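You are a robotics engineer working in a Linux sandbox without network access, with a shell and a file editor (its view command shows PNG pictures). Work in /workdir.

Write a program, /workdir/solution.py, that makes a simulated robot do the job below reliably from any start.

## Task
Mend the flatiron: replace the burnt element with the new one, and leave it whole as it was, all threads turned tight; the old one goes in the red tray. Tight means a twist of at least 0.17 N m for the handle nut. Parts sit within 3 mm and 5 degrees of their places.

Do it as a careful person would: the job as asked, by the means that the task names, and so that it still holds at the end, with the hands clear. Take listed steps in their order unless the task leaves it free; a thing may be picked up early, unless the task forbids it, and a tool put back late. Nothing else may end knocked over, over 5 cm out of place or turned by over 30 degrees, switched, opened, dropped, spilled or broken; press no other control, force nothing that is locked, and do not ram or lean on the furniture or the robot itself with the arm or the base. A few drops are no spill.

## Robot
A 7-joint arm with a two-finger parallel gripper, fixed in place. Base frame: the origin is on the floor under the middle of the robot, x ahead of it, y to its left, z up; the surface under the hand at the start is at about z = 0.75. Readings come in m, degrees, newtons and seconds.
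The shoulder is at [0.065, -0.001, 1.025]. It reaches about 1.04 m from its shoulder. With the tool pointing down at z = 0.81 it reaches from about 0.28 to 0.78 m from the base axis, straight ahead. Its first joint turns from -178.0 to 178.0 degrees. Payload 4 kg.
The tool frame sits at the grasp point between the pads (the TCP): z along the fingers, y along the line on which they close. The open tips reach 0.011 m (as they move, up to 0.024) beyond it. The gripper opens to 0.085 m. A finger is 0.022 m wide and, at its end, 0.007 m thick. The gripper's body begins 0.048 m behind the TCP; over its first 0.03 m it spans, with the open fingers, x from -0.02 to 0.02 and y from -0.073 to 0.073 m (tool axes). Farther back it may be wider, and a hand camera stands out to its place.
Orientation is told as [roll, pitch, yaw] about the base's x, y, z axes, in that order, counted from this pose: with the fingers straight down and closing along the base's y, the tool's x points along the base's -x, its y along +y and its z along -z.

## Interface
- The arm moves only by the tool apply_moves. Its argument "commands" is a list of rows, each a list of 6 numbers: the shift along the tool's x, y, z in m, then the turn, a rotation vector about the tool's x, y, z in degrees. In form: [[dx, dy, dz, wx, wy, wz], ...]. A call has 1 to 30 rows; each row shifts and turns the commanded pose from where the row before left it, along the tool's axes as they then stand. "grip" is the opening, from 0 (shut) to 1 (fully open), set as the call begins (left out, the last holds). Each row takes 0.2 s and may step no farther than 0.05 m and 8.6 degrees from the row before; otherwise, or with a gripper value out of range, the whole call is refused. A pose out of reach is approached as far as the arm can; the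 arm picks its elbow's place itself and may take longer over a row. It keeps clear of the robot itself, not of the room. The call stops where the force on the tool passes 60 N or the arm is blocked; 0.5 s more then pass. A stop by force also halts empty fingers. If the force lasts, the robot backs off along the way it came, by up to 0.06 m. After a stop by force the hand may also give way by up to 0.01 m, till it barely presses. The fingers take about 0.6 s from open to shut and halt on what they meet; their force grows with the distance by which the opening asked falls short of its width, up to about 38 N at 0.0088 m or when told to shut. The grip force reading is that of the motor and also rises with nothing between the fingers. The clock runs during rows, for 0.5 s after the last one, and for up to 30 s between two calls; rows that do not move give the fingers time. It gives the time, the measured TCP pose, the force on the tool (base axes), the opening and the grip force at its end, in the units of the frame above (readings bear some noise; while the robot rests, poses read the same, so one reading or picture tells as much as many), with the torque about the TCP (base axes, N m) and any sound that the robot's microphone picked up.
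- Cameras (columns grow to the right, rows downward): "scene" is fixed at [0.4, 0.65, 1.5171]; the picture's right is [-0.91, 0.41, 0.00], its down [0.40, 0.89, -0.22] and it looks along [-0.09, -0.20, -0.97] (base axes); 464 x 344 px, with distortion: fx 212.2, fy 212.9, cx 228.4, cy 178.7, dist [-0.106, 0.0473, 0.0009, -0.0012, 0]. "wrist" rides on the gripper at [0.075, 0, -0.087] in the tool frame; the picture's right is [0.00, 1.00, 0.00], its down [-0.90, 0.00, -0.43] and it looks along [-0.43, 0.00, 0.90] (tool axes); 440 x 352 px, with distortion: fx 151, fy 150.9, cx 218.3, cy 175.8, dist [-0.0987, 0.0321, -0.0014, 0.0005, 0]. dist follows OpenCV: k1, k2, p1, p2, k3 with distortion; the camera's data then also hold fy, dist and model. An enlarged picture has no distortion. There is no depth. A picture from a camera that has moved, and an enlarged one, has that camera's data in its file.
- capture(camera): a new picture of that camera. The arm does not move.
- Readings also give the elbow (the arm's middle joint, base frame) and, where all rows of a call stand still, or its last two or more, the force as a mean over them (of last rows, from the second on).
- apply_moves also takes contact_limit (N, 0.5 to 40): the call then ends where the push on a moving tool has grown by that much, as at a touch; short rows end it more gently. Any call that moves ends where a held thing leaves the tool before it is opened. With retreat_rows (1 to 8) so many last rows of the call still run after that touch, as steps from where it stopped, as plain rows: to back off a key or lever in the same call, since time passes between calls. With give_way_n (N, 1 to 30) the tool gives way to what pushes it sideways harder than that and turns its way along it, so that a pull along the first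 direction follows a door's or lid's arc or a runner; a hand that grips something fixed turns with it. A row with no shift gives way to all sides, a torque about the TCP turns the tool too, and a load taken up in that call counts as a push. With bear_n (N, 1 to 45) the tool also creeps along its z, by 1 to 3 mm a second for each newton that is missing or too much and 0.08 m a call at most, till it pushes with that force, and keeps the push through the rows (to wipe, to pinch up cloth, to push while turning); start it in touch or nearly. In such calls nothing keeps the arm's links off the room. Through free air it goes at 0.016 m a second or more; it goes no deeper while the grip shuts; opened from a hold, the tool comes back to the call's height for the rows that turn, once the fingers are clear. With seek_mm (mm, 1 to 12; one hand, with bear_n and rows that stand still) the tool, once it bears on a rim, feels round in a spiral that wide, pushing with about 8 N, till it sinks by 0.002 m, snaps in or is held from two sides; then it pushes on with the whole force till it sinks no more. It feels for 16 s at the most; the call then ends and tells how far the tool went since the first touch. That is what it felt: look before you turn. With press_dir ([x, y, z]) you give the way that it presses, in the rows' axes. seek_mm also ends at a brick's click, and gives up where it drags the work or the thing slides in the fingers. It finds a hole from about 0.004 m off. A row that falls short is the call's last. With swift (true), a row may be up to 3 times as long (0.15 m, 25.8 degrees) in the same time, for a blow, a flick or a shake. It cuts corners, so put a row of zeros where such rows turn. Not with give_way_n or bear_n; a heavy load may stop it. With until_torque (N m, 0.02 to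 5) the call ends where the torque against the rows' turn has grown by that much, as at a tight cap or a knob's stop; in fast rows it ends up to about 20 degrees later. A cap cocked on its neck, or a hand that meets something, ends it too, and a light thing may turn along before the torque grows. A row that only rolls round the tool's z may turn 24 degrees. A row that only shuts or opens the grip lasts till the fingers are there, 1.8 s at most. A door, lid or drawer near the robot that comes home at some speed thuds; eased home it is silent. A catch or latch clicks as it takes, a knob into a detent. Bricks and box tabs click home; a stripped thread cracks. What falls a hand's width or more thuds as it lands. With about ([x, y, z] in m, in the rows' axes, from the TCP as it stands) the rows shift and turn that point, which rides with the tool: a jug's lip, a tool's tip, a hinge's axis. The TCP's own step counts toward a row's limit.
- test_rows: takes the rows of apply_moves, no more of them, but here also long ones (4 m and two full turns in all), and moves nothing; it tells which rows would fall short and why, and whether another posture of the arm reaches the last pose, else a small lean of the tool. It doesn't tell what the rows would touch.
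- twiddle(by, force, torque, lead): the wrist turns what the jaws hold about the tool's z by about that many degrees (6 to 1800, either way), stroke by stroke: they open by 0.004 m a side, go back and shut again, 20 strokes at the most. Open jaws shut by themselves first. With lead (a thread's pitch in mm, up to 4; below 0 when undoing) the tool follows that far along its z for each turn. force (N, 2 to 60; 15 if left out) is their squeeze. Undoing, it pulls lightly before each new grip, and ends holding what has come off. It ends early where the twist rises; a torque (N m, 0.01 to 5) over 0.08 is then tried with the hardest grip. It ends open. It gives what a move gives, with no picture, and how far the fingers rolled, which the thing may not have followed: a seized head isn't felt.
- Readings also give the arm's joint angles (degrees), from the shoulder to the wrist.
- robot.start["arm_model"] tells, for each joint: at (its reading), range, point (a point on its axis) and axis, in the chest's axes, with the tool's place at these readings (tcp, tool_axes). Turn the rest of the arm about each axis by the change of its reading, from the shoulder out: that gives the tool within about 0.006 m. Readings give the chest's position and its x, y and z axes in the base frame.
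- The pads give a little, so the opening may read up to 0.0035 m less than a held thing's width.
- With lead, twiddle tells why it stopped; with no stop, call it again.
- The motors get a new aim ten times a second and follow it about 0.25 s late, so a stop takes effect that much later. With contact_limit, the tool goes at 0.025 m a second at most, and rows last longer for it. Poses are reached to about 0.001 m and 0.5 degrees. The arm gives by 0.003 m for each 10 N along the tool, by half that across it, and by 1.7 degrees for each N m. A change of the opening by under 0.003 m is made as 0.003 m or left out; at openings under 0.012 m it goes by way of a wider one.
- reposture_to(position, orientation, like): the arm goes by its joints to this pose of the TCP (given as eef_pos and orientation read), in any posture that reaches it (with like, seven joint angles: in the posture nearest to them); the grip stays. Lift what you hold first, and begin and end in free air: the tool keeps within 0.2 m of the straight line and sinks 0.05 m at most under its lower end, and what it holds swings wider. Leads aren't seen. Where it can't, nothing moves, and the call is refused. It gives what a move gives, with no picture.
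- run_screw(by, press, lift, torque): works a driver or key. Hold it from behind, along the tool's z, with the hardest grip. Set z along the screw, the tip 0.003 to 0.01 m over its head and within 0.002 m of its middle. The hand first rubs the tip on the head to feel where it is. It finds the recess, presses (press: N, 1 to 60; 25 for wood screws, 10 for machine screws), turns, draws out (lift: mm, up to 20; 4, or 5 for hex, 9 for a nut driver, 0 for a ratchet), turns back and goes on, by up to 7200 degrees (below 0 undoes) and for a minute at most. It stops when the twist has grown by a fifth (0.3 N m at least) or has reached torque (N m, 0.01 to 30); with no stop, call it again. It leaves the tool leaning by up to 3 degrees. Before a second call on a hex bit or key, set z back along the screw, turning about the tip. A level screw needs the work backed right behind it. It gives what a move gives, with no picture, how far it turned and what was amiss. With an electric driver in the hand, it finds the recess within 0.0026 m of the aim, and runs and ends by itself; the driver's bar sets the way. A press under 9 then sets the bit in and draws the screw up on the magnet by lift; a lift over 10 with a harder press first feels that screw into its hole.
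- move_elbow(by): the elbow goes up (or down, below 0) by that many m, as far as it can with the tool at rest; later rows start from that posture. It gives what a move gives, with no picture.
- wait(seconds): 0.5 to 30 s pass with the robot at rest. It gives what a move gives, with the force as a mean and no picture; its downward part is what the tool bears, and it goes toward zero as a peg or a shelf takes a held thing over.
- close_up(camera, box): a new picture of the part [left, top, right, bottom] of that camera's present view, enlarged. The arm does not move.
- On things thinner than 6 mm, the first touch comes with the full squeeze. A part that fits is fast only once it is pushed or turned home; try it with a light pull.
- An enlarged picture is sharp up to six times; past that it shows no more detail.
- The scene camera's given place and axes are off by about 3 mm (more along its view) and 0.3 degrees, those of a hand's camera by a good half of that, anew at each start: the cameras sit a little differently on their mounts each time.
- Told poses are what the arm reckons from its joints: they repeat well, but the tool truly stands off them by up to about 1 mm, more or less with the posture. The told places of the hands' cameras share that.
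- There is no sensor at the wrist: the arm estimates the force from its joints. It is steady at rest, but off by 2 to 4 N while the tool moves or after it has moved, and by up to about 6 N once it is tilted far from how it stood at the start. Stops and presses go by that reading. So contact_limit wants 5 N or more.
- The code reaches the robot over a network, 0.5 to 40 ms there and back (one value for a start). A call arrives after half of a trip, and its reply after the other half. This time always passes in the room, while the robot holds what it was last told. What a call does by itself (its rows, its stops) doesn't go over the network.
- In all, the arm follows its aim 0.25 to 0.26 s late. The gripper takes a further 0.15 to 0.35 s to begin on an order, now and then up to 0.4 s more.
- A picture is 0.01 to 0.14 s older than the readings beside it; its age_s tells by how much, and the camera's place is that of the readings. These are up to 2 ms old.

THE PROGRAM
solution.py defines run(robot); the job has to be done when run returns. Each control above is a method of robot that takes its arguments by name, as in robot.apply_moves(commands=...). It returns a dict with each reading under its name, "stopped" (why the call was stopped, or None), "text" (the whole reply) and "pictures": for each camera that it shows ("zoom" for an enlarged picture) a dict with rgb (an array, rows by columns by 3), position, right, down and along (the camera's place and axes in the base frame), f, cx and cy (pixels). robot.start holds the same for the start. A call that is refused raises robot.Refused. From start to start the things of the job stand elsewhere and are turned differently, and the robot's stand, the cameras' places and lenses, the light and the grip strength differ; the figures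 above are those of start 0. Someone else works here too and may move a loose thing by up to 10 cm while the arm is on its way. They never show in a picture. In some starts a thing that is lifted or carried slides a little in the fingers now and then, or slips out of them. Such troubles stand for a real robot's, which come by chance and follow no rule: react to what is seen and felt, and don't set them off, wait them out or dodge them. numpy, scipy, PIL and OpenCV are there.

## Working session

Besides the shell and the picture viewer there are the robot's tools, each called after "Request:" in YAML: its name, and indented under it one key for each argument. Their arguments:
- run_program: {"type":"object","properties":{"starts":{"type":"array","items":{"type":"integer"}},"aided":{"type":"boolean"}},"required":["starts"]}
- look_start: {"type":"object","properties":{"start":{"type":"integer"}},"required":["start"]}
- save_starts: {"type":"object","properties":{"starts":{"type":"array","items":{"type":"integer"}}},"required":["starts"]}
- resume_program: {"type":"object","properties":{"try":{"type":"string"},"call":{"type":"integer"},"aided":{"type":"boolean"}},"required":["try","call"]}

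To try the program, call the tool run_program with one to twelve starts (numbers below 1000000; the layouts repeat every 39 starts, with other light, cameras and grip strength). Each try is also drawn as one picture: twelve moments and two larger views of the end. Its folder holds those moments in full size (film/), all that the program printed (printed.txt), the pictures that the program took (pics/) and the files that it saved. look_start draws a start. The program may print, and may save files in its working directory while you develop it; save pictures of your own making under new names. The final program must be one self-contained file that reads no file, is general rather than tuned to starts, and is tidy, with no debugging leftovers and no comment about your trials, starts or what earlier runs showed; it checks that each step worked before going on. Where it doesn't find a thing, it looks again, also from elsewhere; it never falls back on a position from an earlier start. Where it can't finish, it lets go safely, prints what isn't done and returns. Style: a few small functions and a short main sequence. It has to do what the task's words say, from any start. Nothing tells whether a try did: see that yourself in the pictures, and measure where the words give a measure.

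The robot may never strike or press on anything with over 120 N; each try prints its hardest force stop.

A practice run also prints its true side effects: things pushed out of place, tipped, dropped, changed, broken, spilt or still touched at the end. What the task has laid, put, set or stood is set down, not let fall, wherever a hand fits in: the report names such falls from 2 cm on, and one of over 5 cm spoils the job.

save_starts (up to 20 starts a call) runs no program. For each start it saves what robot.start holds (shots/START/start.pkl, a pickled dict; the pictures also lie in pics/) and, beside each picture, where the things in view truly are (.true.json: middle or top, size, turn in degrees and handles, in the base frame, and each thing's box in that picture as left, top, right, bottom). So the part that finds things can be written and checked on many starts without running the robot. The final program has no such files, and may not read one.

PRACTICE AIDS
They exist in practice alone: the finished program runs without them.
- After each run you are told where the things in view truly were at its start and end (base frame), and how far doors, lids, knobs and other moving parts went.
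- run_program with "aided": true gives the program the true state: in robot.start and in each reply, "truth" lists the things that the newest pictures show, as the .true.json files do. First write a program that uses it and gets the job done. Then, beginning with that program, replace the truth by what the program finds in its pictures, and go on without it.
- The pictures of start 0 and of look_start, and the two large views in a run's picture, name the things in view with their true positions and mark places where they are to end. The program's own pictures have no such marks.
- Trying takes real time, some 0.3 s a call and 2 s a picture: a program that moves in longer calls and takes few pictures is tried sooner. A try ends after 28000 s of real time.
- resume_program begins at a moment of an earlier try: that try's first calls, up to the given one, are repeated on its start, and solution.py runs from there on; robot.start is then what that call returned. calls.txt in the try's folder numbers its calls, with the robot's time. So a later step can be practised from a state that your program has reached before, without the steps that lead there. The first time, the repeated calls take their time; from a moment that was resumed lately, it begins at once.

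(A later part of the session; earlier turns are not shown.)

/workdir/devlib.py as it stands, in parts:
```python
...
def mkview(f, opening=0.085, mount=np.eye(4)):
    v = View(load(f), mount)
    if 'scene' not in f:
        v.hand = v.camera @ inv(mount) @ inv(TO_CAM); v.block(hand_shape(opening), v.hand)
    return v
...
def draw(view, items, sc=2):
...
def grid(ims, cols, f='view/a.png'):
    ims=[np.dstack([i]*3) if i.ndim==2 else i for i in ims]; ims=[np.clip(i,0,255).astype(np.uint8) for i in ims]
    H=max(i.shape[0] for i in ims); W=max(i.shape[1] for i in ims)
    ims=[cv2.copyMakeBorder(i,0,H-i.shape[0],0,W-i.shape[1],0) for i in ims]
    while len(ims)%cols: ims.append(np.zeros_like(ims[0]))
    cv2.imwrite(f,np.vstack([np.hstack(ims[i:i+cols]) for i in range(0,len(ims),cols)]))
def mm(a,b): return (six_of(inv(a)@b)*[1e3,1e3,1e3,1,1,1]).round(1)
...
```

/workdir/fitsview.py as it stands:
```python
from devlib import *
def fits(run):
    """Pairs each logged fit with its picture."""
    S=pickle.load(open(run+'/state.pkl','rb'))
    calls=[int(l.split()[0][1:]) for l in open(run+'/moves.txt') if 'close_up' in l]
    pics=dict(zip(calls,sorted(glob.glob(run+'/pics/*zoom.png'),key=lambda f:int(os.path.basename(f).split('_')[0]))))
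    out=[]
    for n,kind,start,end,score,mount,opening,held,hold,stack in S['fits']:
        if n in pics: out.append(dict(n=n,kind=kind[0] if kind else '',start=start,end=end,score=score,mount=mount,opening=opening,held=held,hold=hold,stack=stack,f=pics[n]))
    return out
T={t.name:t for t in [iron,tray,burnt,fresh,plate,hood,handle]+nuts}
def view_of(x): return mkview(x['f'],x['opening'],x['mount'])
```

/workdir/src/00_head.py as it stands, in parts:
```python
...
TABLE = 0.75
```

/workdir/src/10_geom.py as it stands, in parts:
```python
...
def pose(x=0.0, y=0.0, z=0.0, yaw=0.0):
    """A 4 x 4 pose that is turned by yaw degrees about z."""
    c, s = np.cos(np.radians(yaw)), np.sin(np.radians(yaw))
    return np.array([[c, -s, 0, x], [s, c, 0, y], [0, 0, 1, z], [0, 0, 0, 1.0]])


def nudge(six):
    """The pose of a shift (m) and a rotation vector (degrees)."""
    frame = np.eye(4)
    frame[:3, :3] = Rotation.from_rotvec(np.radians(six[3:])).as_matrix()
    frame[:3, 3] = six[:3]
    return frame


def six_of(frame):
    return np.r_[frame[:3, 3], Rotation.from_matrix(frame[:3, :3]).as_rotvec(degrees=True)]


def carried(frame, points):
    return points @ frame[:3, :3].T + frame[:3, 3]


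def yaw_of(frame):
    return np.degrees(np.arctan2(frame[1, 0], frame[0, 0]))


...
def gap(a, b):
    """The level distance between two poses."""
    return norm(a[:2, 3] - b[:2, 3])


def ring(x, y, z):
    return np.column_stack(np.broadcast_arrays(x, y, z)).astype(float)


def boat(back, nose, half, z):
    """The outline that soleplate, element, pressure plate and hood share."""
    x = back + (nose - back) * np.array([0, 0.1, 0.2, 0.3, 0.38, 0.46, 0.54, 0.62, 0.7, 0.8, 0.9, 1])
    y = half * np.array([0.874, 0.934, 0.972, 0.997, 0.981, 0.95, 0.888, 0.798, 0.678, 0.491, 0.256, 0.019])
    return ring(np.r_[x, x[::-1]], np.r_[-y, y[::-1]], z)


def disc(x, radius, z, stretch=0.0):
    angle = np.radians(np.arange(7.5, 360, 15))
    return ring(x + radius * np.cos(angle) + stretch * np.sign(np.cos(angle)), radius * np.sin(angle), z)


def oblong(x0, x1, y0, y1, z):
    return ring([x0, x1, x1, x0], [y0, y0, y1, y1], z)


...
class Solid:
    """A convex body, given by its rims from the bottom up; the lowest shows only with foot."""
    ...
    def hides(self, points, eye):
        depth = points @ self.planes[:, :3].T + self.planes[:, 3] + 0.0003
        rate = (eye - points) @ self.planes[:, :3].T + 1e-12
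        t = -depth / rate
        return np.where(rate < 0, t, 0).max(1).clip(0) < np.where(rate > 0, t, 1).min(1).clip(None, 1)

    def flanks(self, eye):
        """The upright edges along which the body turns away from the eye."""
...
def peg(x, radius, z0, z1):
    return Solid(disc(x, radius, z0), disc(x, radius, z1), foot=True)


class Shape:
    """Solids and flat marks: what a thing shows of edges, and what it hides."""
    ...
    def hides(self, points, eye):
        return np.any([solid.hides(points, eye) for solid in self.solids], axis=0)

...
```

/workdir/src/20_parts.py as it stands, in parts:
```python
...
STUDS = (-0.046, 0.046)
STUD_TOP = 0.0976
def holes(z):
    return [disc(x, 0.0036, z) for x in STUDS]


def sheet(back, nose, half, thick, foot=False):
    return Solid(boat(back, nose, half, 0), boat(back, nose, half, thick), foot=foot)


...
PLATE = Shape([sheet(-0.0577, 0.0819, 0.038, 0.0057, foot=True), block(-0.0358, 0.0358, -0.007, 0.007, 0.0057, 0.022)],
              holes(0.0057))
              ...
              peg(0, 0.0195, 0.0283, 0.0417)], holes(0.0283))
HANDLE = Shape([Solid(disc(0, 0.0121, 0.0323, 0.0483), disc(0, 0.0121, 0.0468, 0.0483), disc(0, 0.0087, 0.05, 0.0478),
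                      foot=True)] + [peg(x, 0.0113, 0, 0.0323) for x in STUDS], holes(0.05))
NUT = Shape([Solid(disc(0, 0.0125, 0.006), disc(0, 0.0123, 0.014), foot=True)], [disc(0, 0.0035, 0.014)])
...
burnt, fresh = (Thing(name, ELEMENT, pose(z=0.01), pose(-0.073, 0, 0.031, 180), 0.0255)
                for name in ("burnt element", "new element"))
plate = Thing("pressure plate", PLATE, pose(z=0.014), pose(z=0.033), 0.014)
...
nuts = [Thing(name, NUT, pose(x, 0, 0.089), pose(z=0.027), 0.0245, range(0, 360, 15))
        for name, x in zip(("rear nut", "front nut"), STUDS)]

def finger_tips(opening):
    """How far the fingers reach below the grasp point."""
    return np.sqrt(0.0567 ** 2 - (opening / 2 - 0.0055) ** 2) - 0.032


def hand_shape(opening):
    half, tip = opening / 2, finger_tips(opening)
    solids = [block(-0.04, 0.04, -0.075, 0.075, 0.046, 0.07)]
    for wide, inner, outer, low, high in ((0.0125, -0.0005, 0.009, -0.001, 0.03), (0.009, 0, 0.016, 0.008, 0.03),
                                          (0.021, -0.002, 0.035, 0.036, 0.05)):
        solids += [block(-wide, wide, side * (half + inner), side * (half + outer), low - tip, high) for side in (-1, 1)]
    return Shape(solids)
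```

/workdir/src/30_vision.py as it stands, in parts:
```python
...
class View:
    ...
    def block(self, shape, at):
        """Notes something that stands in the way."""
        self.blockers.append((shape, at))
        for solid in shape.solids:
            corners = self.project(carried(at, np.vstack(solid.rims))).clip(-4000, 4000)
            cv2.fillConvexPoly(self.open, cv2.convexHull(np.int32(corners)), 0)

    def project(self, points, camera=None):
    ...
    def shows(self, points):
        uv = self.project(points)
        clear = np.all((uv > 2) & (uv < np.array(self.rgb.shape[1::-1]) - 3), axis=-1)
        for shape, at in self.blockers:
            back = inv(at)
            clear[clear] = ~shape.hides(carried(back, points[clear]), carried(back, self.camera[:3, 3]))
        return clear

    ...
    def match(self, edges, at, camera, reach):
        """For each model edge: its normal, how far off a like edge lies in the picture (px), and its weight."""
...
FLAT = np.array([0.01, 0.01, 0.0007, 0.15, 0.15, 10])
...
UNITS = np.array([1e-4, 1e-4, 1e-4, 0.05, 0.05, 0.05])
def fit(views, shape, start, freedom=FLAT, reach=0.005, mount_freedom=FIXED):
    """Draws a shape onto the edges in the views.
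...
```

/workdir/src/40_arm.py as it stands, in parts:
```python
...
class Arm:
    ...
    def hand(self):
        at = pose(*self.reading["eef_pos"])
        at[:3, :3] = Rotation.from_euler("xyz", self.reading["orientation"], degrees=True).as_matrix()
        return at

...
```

View /workdir/view/a.png

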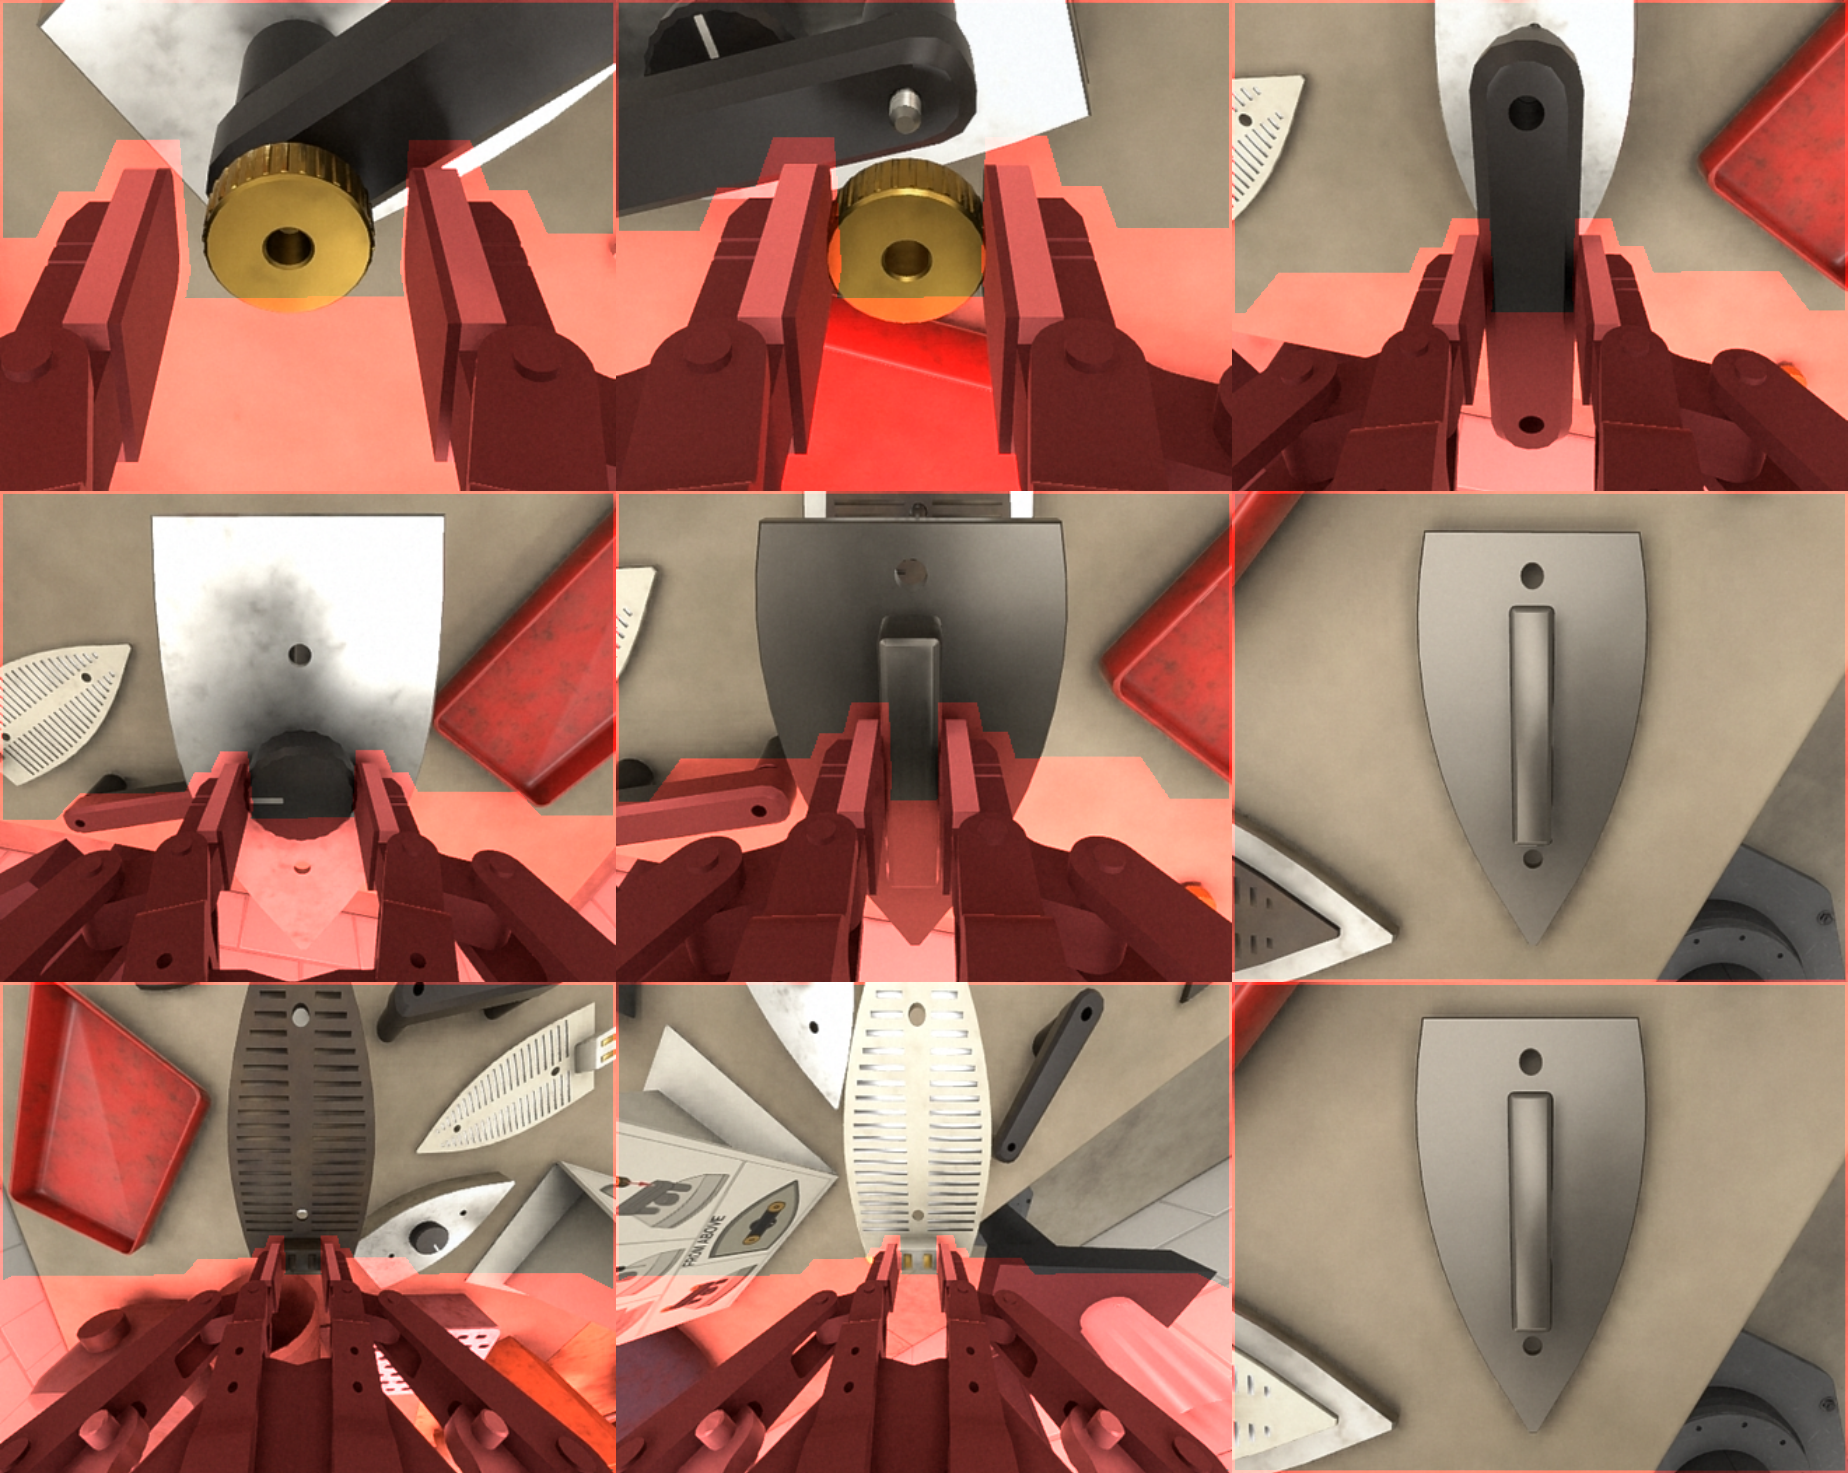

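```bash
cd /workdir && python3 - <<'E'
s=open('src/20_parts.py').read()
i=s.index('def hand_shape')
s=s[:i]+'''def hand_shape(opening):
    """Palm, pads, fingers and knuckles."""
    half, tip = opening / 2, finger_tips(opening)
    solids = [block(-0.021, 0.021, -0.075, 0.075, 0.05, 0.08), block(-0.038, 0.038, -0.075, 0.075, 0.075, 0.085)]
    for side in (-1, 1):
        solids += [block(-0.012, 0.012, side * half, side * (half + 0.008), -0.0005 - tip, 0.038 - tip),
                   block(-0.009, 0.009, side * (half + 0.002), side * (half + 0.016), 0.008 - tip, 0.04 - tip),
                   Solid(oblong(-0.0205, 0.0205, side * (half + 0.0005), side * (half + 0.022), 0.037 - tip),
                         oblong(-0.0205, 0.0205, side * 0.0055, side * 0.075, 0.065))]
    return Shape(solids)


'''
open('src/20_parts.py','w').write(s)
E
cat > t9.py <<'E'
from fitsview import *
ims=[]
vs=[view_of(x) for x in fits('runs/018_start59') if x['kind']=='PINCHED' and x['n'] in (91,217,235,253,271) or x['n'] in (25,)]
vs+=[mkview(f,0.0853) for f in ('runs/018_start59/pics/000_wrist.png','runs/018_start59/pics/004_zoom.png','runs/018_start41/pics/000_wrist.png')]
for v in vs:
    im=v.rgb[...,::-1].copy(); im[v.open==0]=im[v.open==0]*[1,1,1.8]+[0,0,30]; ims.append(cv2.resize(im,None,fx=1.4,fy=1.4))
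grid(ims[:9],3)
E
python3 t9.py
```

```text
(no output)
```

View /workdir/view/a.png

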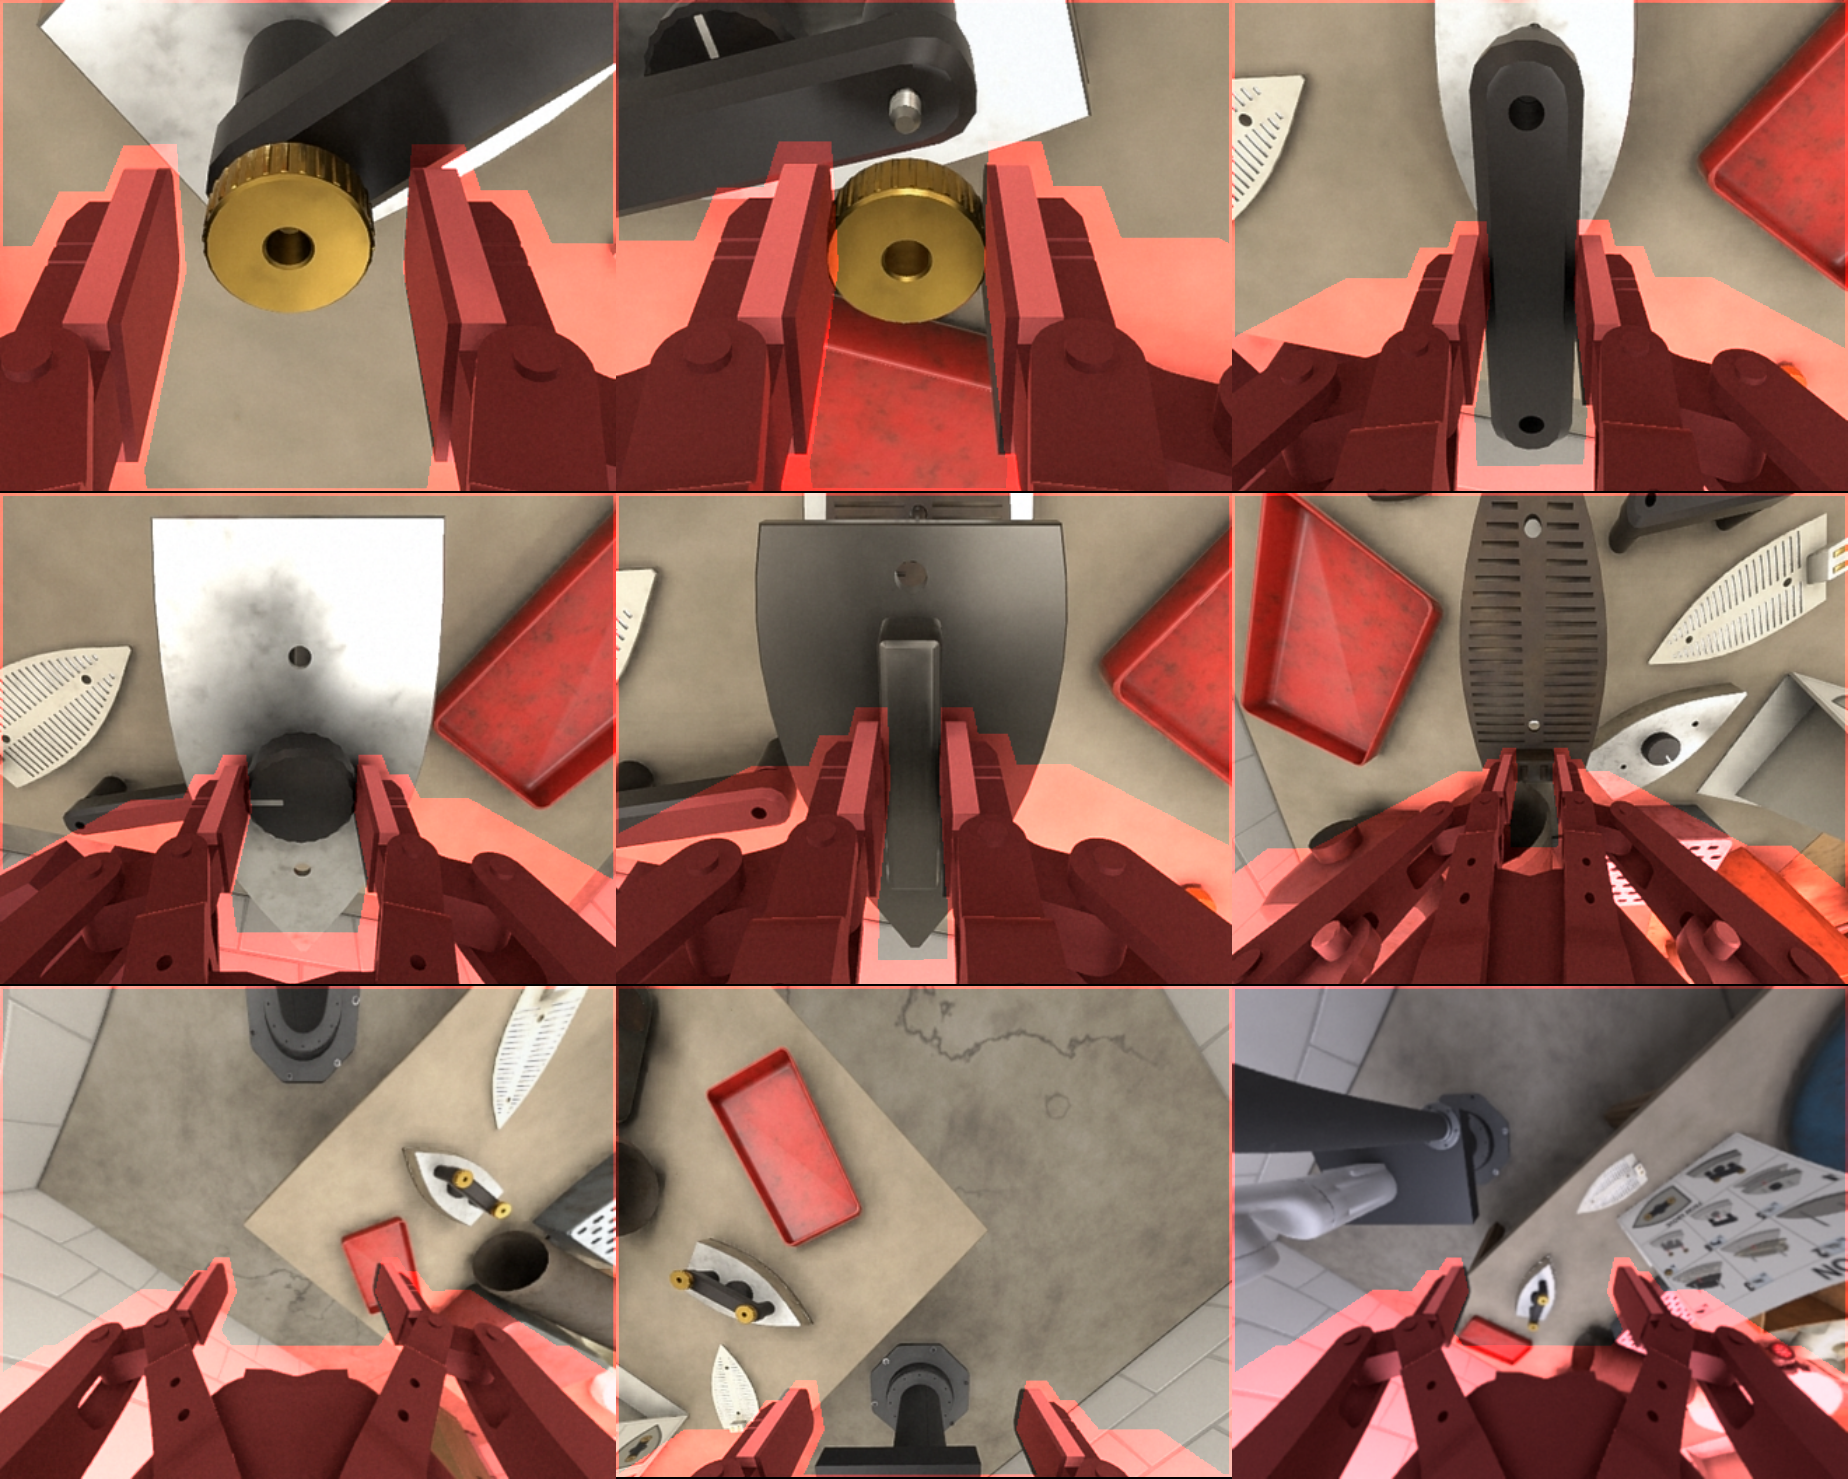

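```bash
cd /workdir && sed -i 's/block(-0.021, 0.021, -0.075, 0.075, 0.05, 0.08)/block(-0.021, 0.021, -0.075, 0.075, 0.056, 0.08)/; s/side \* half, side \* (half + 0.008)/side * (half - 0.0005), side * (half + 0.008)/' src/20_parts.py && cat > calib2.py <<'E'
from fitsview import *
def calibrate(make, P0, sets, sig=0.001, sched=(4,3,2.5,2,2,1.5,1.5)):
    keys=list(P0); P=dict(P0); poses=[s[1] for s in sets]
    def alledges(sh,eye): return np.vstack([sh.edges]+[e for so in sh.solids for e in so.flanks(eye)])
    for it,px in enumerate(sched):
        sh=make(**P); shs=[make(**{**P,k:P[k]+2e-6}) for k in keys]
        n=len(keys)+6*len(sets); A=np.zeros((n,n)); b=np.zeros(n); tot=[]
        for i,(v,_,fr) in enumerate(sets):
            at=poses[i]; cam=v.camera; eye=carried(inv(at),cam[:3,3]); E=alledges(sh,eye)
            m=~sh.hides(E[:,:3],eye)&v.shows(carried(at,E[:,:3])); e=E[m]
            nrm,off,w=v.match(e,at,cam,px); uv=v.project(carried(at,e[:,:3]),cam)
            J=np.zeros((n,len(e))); f=lambda pts,a=at:((v.project(carried(a,pts),cam)-uv)*nrm).sum(1)
            for j,x in enumerate(shs):
                E2=alledges(x,eye)
                if E2.shape==E.shape: J[j]=f(E2[m][:,:3])/2e-6
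            for j in range(6): J[len(keys)+6*i+j]=f(e[:,:3],at@nudge(np.diag(UNITS)[j]))/UNITS[j]
            J[:len(keys)]=np.where(abs(J[:len(keys)])>2e4,0,J[:len(keys)])
            tot.append(((w>0)&(abs(off)<1.2)).mean()); w=w/(1+(2*off/px)**2)/4; A+=(J*w)@J.T; b+=(J*w)@off
        pri=np.r_[[sig]*len(keys),np.concatenate([s[2] for s in sets])]**-2.
        cur=np.r_[[P[k]-P0[k] for k in keys],np.concatenate([six_of(inv(s[1])@p) for s,p in zip(sets,poses)])]
        d=np.linalg.solve(A+np.diag(pri),b-pri*cur)
        for j,k in enumerate(keys): P[k]+=d[j]
        poses=[p@nudge(d[len(keys)+6*i:][:6]) for i,p in enumerate(poses)]
    print(np.round(tot,2)); print({k:round(float(v)*1e3,2) for k,v in P.items()})
    return P,poses
E
cat > t10.py <<'E'
from calib2 import *
def make(back,nose,half,thick,rl,rw,rh,hr):
    return Shape([Solid(boat(back,nose,half,0.0003),boat(back,nose,half,thick),foot=True), block(-rl,rl,-rw,rw,thick,rh)],[disc(x,hr,0.006) for x in STUDS])
sets=[]
for r in ('44','59','41','39'):
    last=None
    for x in fits('runs/018_start'+r):
        if x['kind']=='PINCHED' and x['held']=='pressure plate':
            v=view_of(x); sets.append((v,v.hand@inv(plate.grip),np.array([.002,.001,.001,.3,.4,1])))
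        elif x['kind']=='FLAT' and not x['held'] and 0.6<x['score']:
            v=view_of(x); s=fit([v],PLATE,x['end'])[1]
            if abs(s-x['score'])<.05 and s>.7: sets.append((v,pose(*x['end'][:2,3],TABLE,yaw_of(x['end'])),FLAT))
print(len(sets))
P,poses=calibrate(make,dict(back=-.058,nose=.082,half=.0383,thick=.0055,rl=.036,rw=.007,rh=.0215,hr=.0036),sets)
for s,p in zip(sets,poses): print(mm(s[1],p))
sh=make(**P); grid([draw(s[0],[(sh,p)],1.4) for s,p in list(zip(sets,poses))[::3]][:6],3)
E
python3 t10.py
```

```text
21
[0.7  0.64 0.72 0.73 0.67 0.64 0.7  0.56 0.78 0.77 0.68 0.68 0.54 0.63 0.76 0.77 0.68 0.56 0.61 0.62 0.74]
{'back': -57.87, 'nose': 82.75, 'half': 38.47, 'thick': 3.92, 'rl': 36.0, 'rw': 7.0, 'rh': 20.98, 'hr': 3.66}
[-0.2  0.1  0.7 -0.1 -0.3  0. ]
[-0.2  0.   1.2  0.  -0.2  0. ]
[-0.1 -0.1 -0.6 -0.   0.  -0.1]
[ 0.  -0.  -0.5 -0.   0.  -0.1]
[-0.4  0.1  0.3  0.  -0.2  0.1]
[-0.2  0.  -0.4 -0.  -0.3  0. ]
[ 0.2 -0.6  0.8  0.  -0.2 -0.1]
[ 0.  -0.1  1.4 -0.  -0.2 -0. ]
[-0.  0. -0.  0.  0. -0.]
[-0.  -0.   0.1  0.   0.  -0. ]
[ 0.3 -0.4  1.1  0.1 -0.1 -0. ]
[ 0.6 -0.6  0.5  0.  -0.2 -0.1]
[ 0.1  0.1  0.8  0.  -0.2 -0.2]
[ 0.   0.   1.  -0.1 -0.2 -0.1]
[-0.1 -0.  -0.3  0.   0.  -0. ]
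[-0.1  0.  -0.4  0.   0.  -0. ]
[-0.3  0.1  1.1  0.  -0.3 -0.2]
[ 0.   0.1  0.6 -0.1 -0.4 -0.1]
[-0.3 -0.   0.5  0.  -0.2 -0.2]
[-0.2 -0.1  0.7  0.1  0.  -0.1]
[-0.1 -0.  -0.2 -0.   0.   0. ]
```

View /workdir/view/a.png

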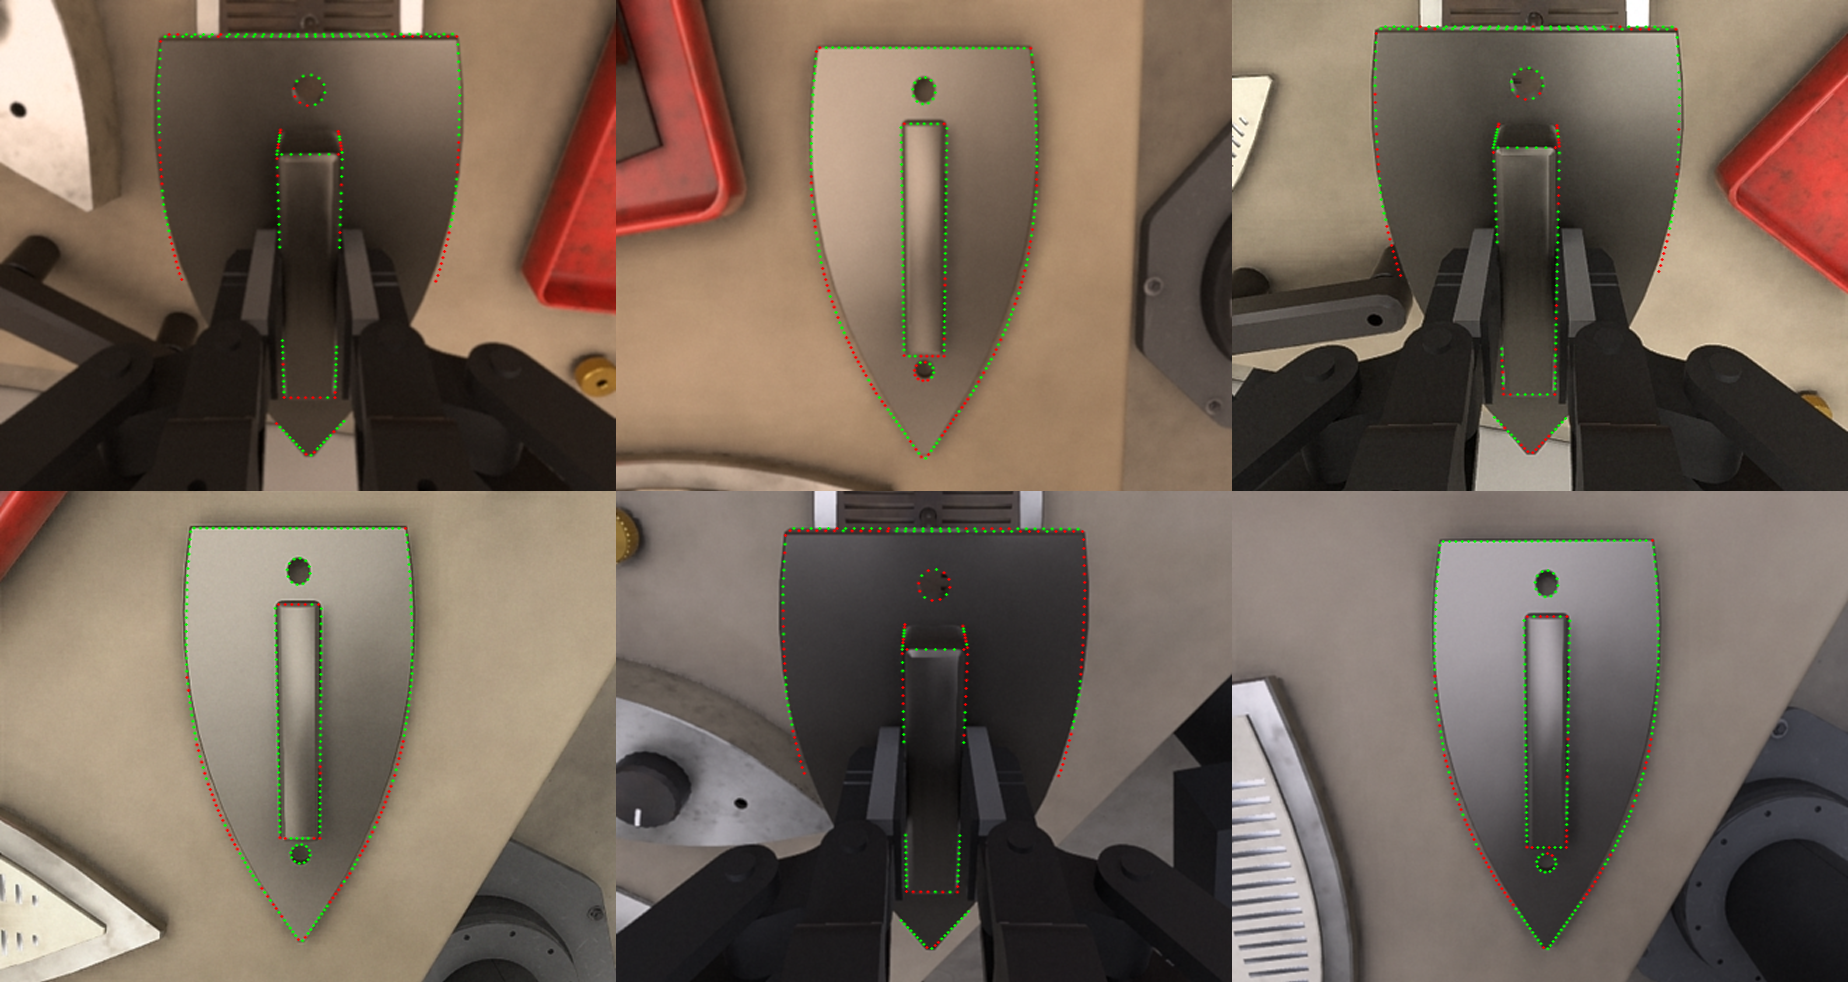

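```bash
cd /workdir && cat > t10.py <<'E'
from calib2 import *
Tt=np.array([0, 0.1, 0.2, 0.3, 0.38, 0.46, 0.54, 0.62, 0.7, 0.8, 0.9, 1]); W=np.array([0.874, 0.934, 0.972, 0.997, 0.981, 0.95, 0.888, 0.798, 0.678, 0.491, 0.256, 0.019])
def make(back,nose,thick,rl,rw,rh,hr,**w):
    x=back+(nose-back)*Tt; y=np.array(list(w.values())); b=lambda z: ring(np.r_[x, x[::-1]], np.r_[-y, y[::-1]], z)
    return Shape([Solid(b(0.0003),b(thick),foot=True), block(-rl,rl,-rw,rw,thick,rh)],[disc(x,hr,0.006) for x in STUDS])
sets=[]
for r in ('44','59','41','39'):
    last=None
    for x in fits('runs/018_start'+r):
        if x['kind']=='PINCHED' and x['held']=='pressure plate':
            v=view_of(x); sets.append((v,v.hand@inv(plate.grip),np.array([.002,.001,.0005,.3,.4,1])))
        elif x['kind']=='FLAT' and not x['held'] and 0.6<x['score']:
            v=view_of(x); s=fit([v],PLATE,x['end'])[1]
            if abs(s-x['score'])<.05 and s>.7: sets.append((v,pose(*x['end'][:2,3],TABLE,yaw_of(x['end'])),FLAT))
print(len(sets))
for thick,half in ((.005,.038),(.006,.0375)):
  P,poses=calibrate(make,dict(back=-.058,nose=.082,thick=thick,rl=.036,rw=.007,rh=.0215,hr=.0036,**{'w%d'%i:half*w for i,w in enumerate(W)}),sets,sched=(6,5,4,3,3,2,2,1.5,1.5))
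  print(np.mean([mm(s[1],p) for s,p in zip(sets,poses)],0), np.std([mm(s[1],p) for s,p in zip(sets,poses)],0))
  print((np.array([P['w%d'%i] for i in range(12)])/W*1e3).round(1))
sh=make(**P); grid([draw(s[0],[(sh,p)],1.4) for s,p in list(zip(sets,poses))[::3]][:6],3)
E
python3 t10.py
```

```text
21
[0.77 0.72 0.8  0.85 0.68 0.72 0.78 0.74 0.93 0.95 0.76 0.8  0.75 0.7  0.93 0.93 0.79 0.7  0.76 0.76 0.88]
{'back': -57.81, 'nose': 82.12, 'thick': 4.93, 'rl': 36.0, 'rw': 7.0, 'rh': 21.73, 'hr': 3.63, 'w0': 33.57, 'w1': 36.41, 'w2': 38.15, 'w3': 37.97, 'w4': 36.91, 'w5': 34.97, 'w6': 32.79, 'w7': 29.08, 'w8': 24.6, 'w9': 17.33, 'w10': 9.55, 'w11': 1.62}
[-0.02380952 -0.06190476  0.02380952  0.01904762 -0.15714286 -0.08571429] [0.23483482 0.26810835 0.45555279 0.07315377 0.15605685 0.15518258]
[38.4 39.  39.3 38.1 37.6 36.8 36.9 36.4 36.3 35.3 37.3 85.4]
[0.77 0.82 0.83 0.86 0.74 0.7  0.79 0.71 0.94 0.95 0.77 0.7  0.75 0.75 0.93 0.94 0.73 0.71 0.77 0.76 0.93]
{'back': -57.62, 'nose': 81.06, 'thick': 6.57, 'rl': 36.0, 'rw': 7.0, 'rh': 21.67, 'hr': 3.63, 'w0': 33.24, 'w1': 35.94, 'w2': 37.6, 'w3': 37.36, 'w4': 36.29, 'w5': 34.36, 'w6': 32.63, 'w7': 28.9, 'w8': 24.5, 'w9': 17.39, 'w10': 9.24, 'w11': 1.46}
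[-0.08571429 -0.06190476  0.          0.01428571  0.02380952 -0.07619048] [0.2493529  0.26987862 0.37416574 0.07095078 0.10190921 0.12688488]
[38.  38.5 38.7 37.5 37.  36.2 36.7 36.2 36.1 35.4 36.1 76.7]
```

View /workdir/view/a.png

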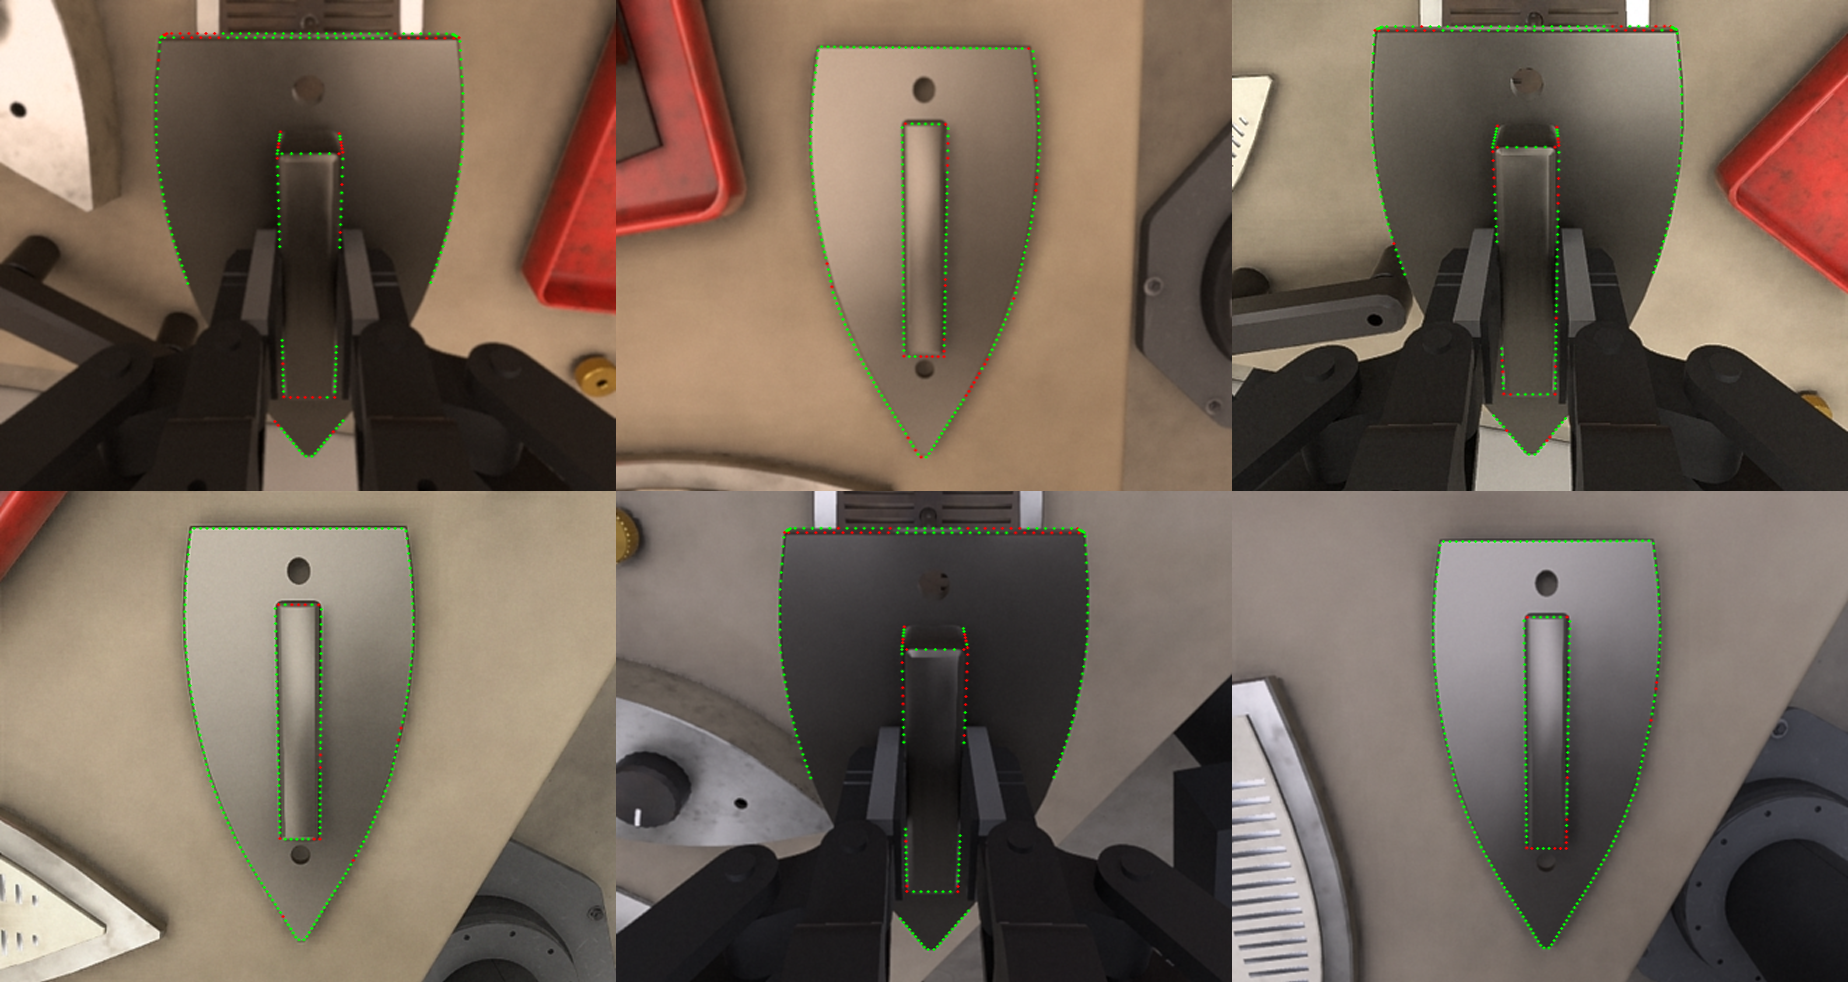

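```bash
cd /workdir && python3 - <<'E'
s=open('src/10_geom.py').read()
i=s.index('def boat'); j=s.index('def disc')
s=s[:i]+'''def boat(back, widest, nose, half, z):
    """The outline that soleplate, element, pressure plate and hood share."""
    aft, fore = np.linspace(1, 0, 3, endpoint=False), np.linspace(0, 1, 10)
    x = np.r_[widest + (back - widest) * aft, widest + (nose - widest) * fore]
    y = half * np.r_[1 - 0.126 * aft ** 1.6, np.maximum(1 - fore ** 2, 0.025)]
    return ring(np.r_[x, x[::-1]], np.r_[-y, y[::-1]], z)


'''+s[j:]
open('src/10_geom.py','w').write(s)
s=open('src/20_parts.py').read()
i=s.index('def sheet'); j=s.index('HANDLE =')
s=s[:i]+'''def sheet(outline, thick, foot=False):
    return Solid(boat(*outline, 0), boat(*outline, thick), foot=foot)


PINS = Shape([Solid(disc(x, 0.0029, 0.01), disc(x, 0.0029, 0.0953), disc(x, 0.0018, STUD_TOP)) for x in STUDS])
SOLE = Shape([sheet((-0.088, -0.028, 0.1118, 0.0515), 0.01)] + PINS.solids)
ELEMENT = Shape([sheet((-0.078, -0.0275, 0.0903, 0.0412), 0.004), block(-0.0766, -0.0613, -0.0125, 0.0125, 0.004, 0.02)],
                holes(0.004))
PLATE = Shape([sheet((-0.0578, -0.024, 0.082, 0.038), 0.0055, foot=True),
               block(-0.036, 0.036, -0.007, 0.007, 0.0055, 0.0217)], holes(0.0055))
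HOOD = Shape([Solid(boat(-0.088, -0.029, 0.1086, 0.0506, 0), boat(-0.0846, -0.0285, 0.1025, 0.0456, 0.0283)),
              peg(0, 0.0195, 0.0283, 0.0417)], holes(0.0283))
'''+s[j:]
open('src/20_parts.py','w').write(s)
E
cat > t10.py <<'E'
from calib2 import *
RUNS=('44','59','41','39')
allf=[x for r in RUNS for x in fits('runs/018_start'+r)]
def sets_for(names, shape):
    sets=[]
    for x in allf:
        if x['kind']=='PINCHED' and x['held'] in names:
            v=view_of(x); sets.append((v,v.hand@inv(T[x['held']].grip),np.array([.002,.001,.0007,.3,.5,1])))
        elif x['kind']=='FLAT' and not x['held'] and 0.6<x['score'] and abs(x['end'][2,3]-TABLE)<.003:
            v=view_of(x)
            if len(x['stack'])<6 and gap(x['end'],x['iron'])>.05 and fit([v],shape,x['end'])[1]>.68: sets.append((v,pose(*x['end'][:2,3],TABLE,yaw_of(x['end'])),FLAT))
    return sets
last=None
for x in allf:
    if x['kind']=='SNUG' or last is None: last=x['end']
    x['iron']=last
S=(5,4,3,2,2,1.5,1.5)
def rep(sets,poses): print(len(sets),np.mean([mm(s[1],p) for s,p in zip(sets,poses)],0).round(2), np.std([mm(s[1],p) for s,p in zip(sets,poses)],0).round(2))
sets=sets_for(['pressure plate'],PLATE)
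P,poses=calibrate(lambda b,w,n,h,t,rh,hr,hz: Shape([sheet((b,w,n,h),t,True),block(-.036,.036,-.007,.007,t,rh)],[disc(x,hr,t+hz) for x in STUDS]),dict(b=-.0578,w=-.024,n=.082,h=.038,t=.0055,rh=.0217,hr=.0036,hz=0.0001),sets,sched=S); rep(sets,poses)
sets=sets_for(['burnt element','new element'],ELEMENT)
P,poses=calibrate(lambda b,w,n,h,t,x0,x1,y,z,hr: Shape([sheet((b,w,n,h),t),block(x0,x1,-y,y,t,z)],[disc(x,hr,t) for x in STUDS]),dict(b=-.078,w=-.0275,n=.0903,h=.0412,t=.004,x0=-.0766,x1=-.0613,y=.0125,z=.02,hr=.0036),sets,sched=S); rep(sets,poses)
sets=sets_for(['hood'],HOOD)
P,poses=calibrate(lambda b,w,n,h,b2,w2,n2,h2,t,r,z,hr: Shape([Solid(boat(b,w,n,h,0),boat(b2,w2,n2,h2,t)),peg(0,r,t,z)],[disc(x,hr,t) for x in STUDS]),dict(b=-.088,w=-.029,n=.1086,h=.0506,b2=-.0846,w2=-.0285,n2=.1025,h2=.0456,t=.0283,r=.0195,z=.0417,hr=.0036),sets,sched=S); rep(sets,poses)
sets=sets_for(['rear nut','front nut'],NUT)
P,poses=calibrate(lambda r0,z0,r1,z1,hr: Shape([Solid(disc(0,r0,z0),disc(0,r1,z1),foot=True)],[disc(0,hr,z1)]),dict(r0=.0125,z0=.006,r1=.0123,z1=.014,hr=.0035),sets,sched=S); rep(sets,poses)
E
python3 t10.py
```

```text
[0.77 0.79 0.82 0.81 0.72 0.8  0.77 0.7  0.92 0.93 0.75 0.71 0.72 0.73 0.92 0.93 0.77 0.79 0.75 0.75 0.91]
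{'b': -57.52, 'w': -25.81, 'n': 81.86, 'h': 37.85, 't': 6.39, 'rh': 21.98, 'hr': 3.63, 'hz': 0.25}
21 [-0.18 -0.04  0.07  0.03  0.02 -0.1 ] [0.22 0.27 0.38 0.08 0.08 0.14]
[0.86 0.81 0.92 0.88 0.89 0.84 0.86 0.95 0.86 0.88 0.87 0.88 0.92 0.86 0.84]
{'b': -77.78, 'w': -26.08, 'n': 90.21, 'h': 41.08, 't': 4.0, 'x0': -76.55, 'x1': -61.18, 'y': 12.72, 'z': 19.85, 'hr': 3.59}
15 [ 0.01  0.05  0.    0.   -0.01 -0.23] [0.54 0.27 0.53 0.   0.03 0.16]
[0.83 0.82 0.97 0.87 0.89 1.   1.   0.92 0.9  0.85 0.84 0.99 0.99 0.87 0.89 0.88 0.85 0.99]
{'b': -86.42, 'w': -29.0, 'n': 108.6, 'h': 50.59, 'b2': -84.23, 'w2': -26.44, 'n2': 101.81, 'h2': 45.52, 't': 28.46, 'r': 19.7, 'z': 40.16, 'hr': 3.47}
18 [-0.49 -0.14 -0.04  0.    0.    0.1 ] [0.38 0.29 0.48 0.05 0.07 0.17]
[0.92 0.91 0.91 0.89 0.93 0.92 0.89 0.89 0.87 0.86 0.88 0.93 0.83 0.87 0.9  0.77 0.91 0.91 0.84 0.84 0.85 0.87 0.83 0.86 0.82 0.9  0.91 0.88 0.89 0.89 0.87 0.91 0.78
 0.84]
{'r0': 12.28, 'z0': 5.59, 'r1': 11.84, 'z1': 15.13, 'hr': 3.72}
34 [-0.11 -0.08  0.01  0.01  0.01  0.06] [0.66 0.28 0.29 0.02 0.07 0.48]
```

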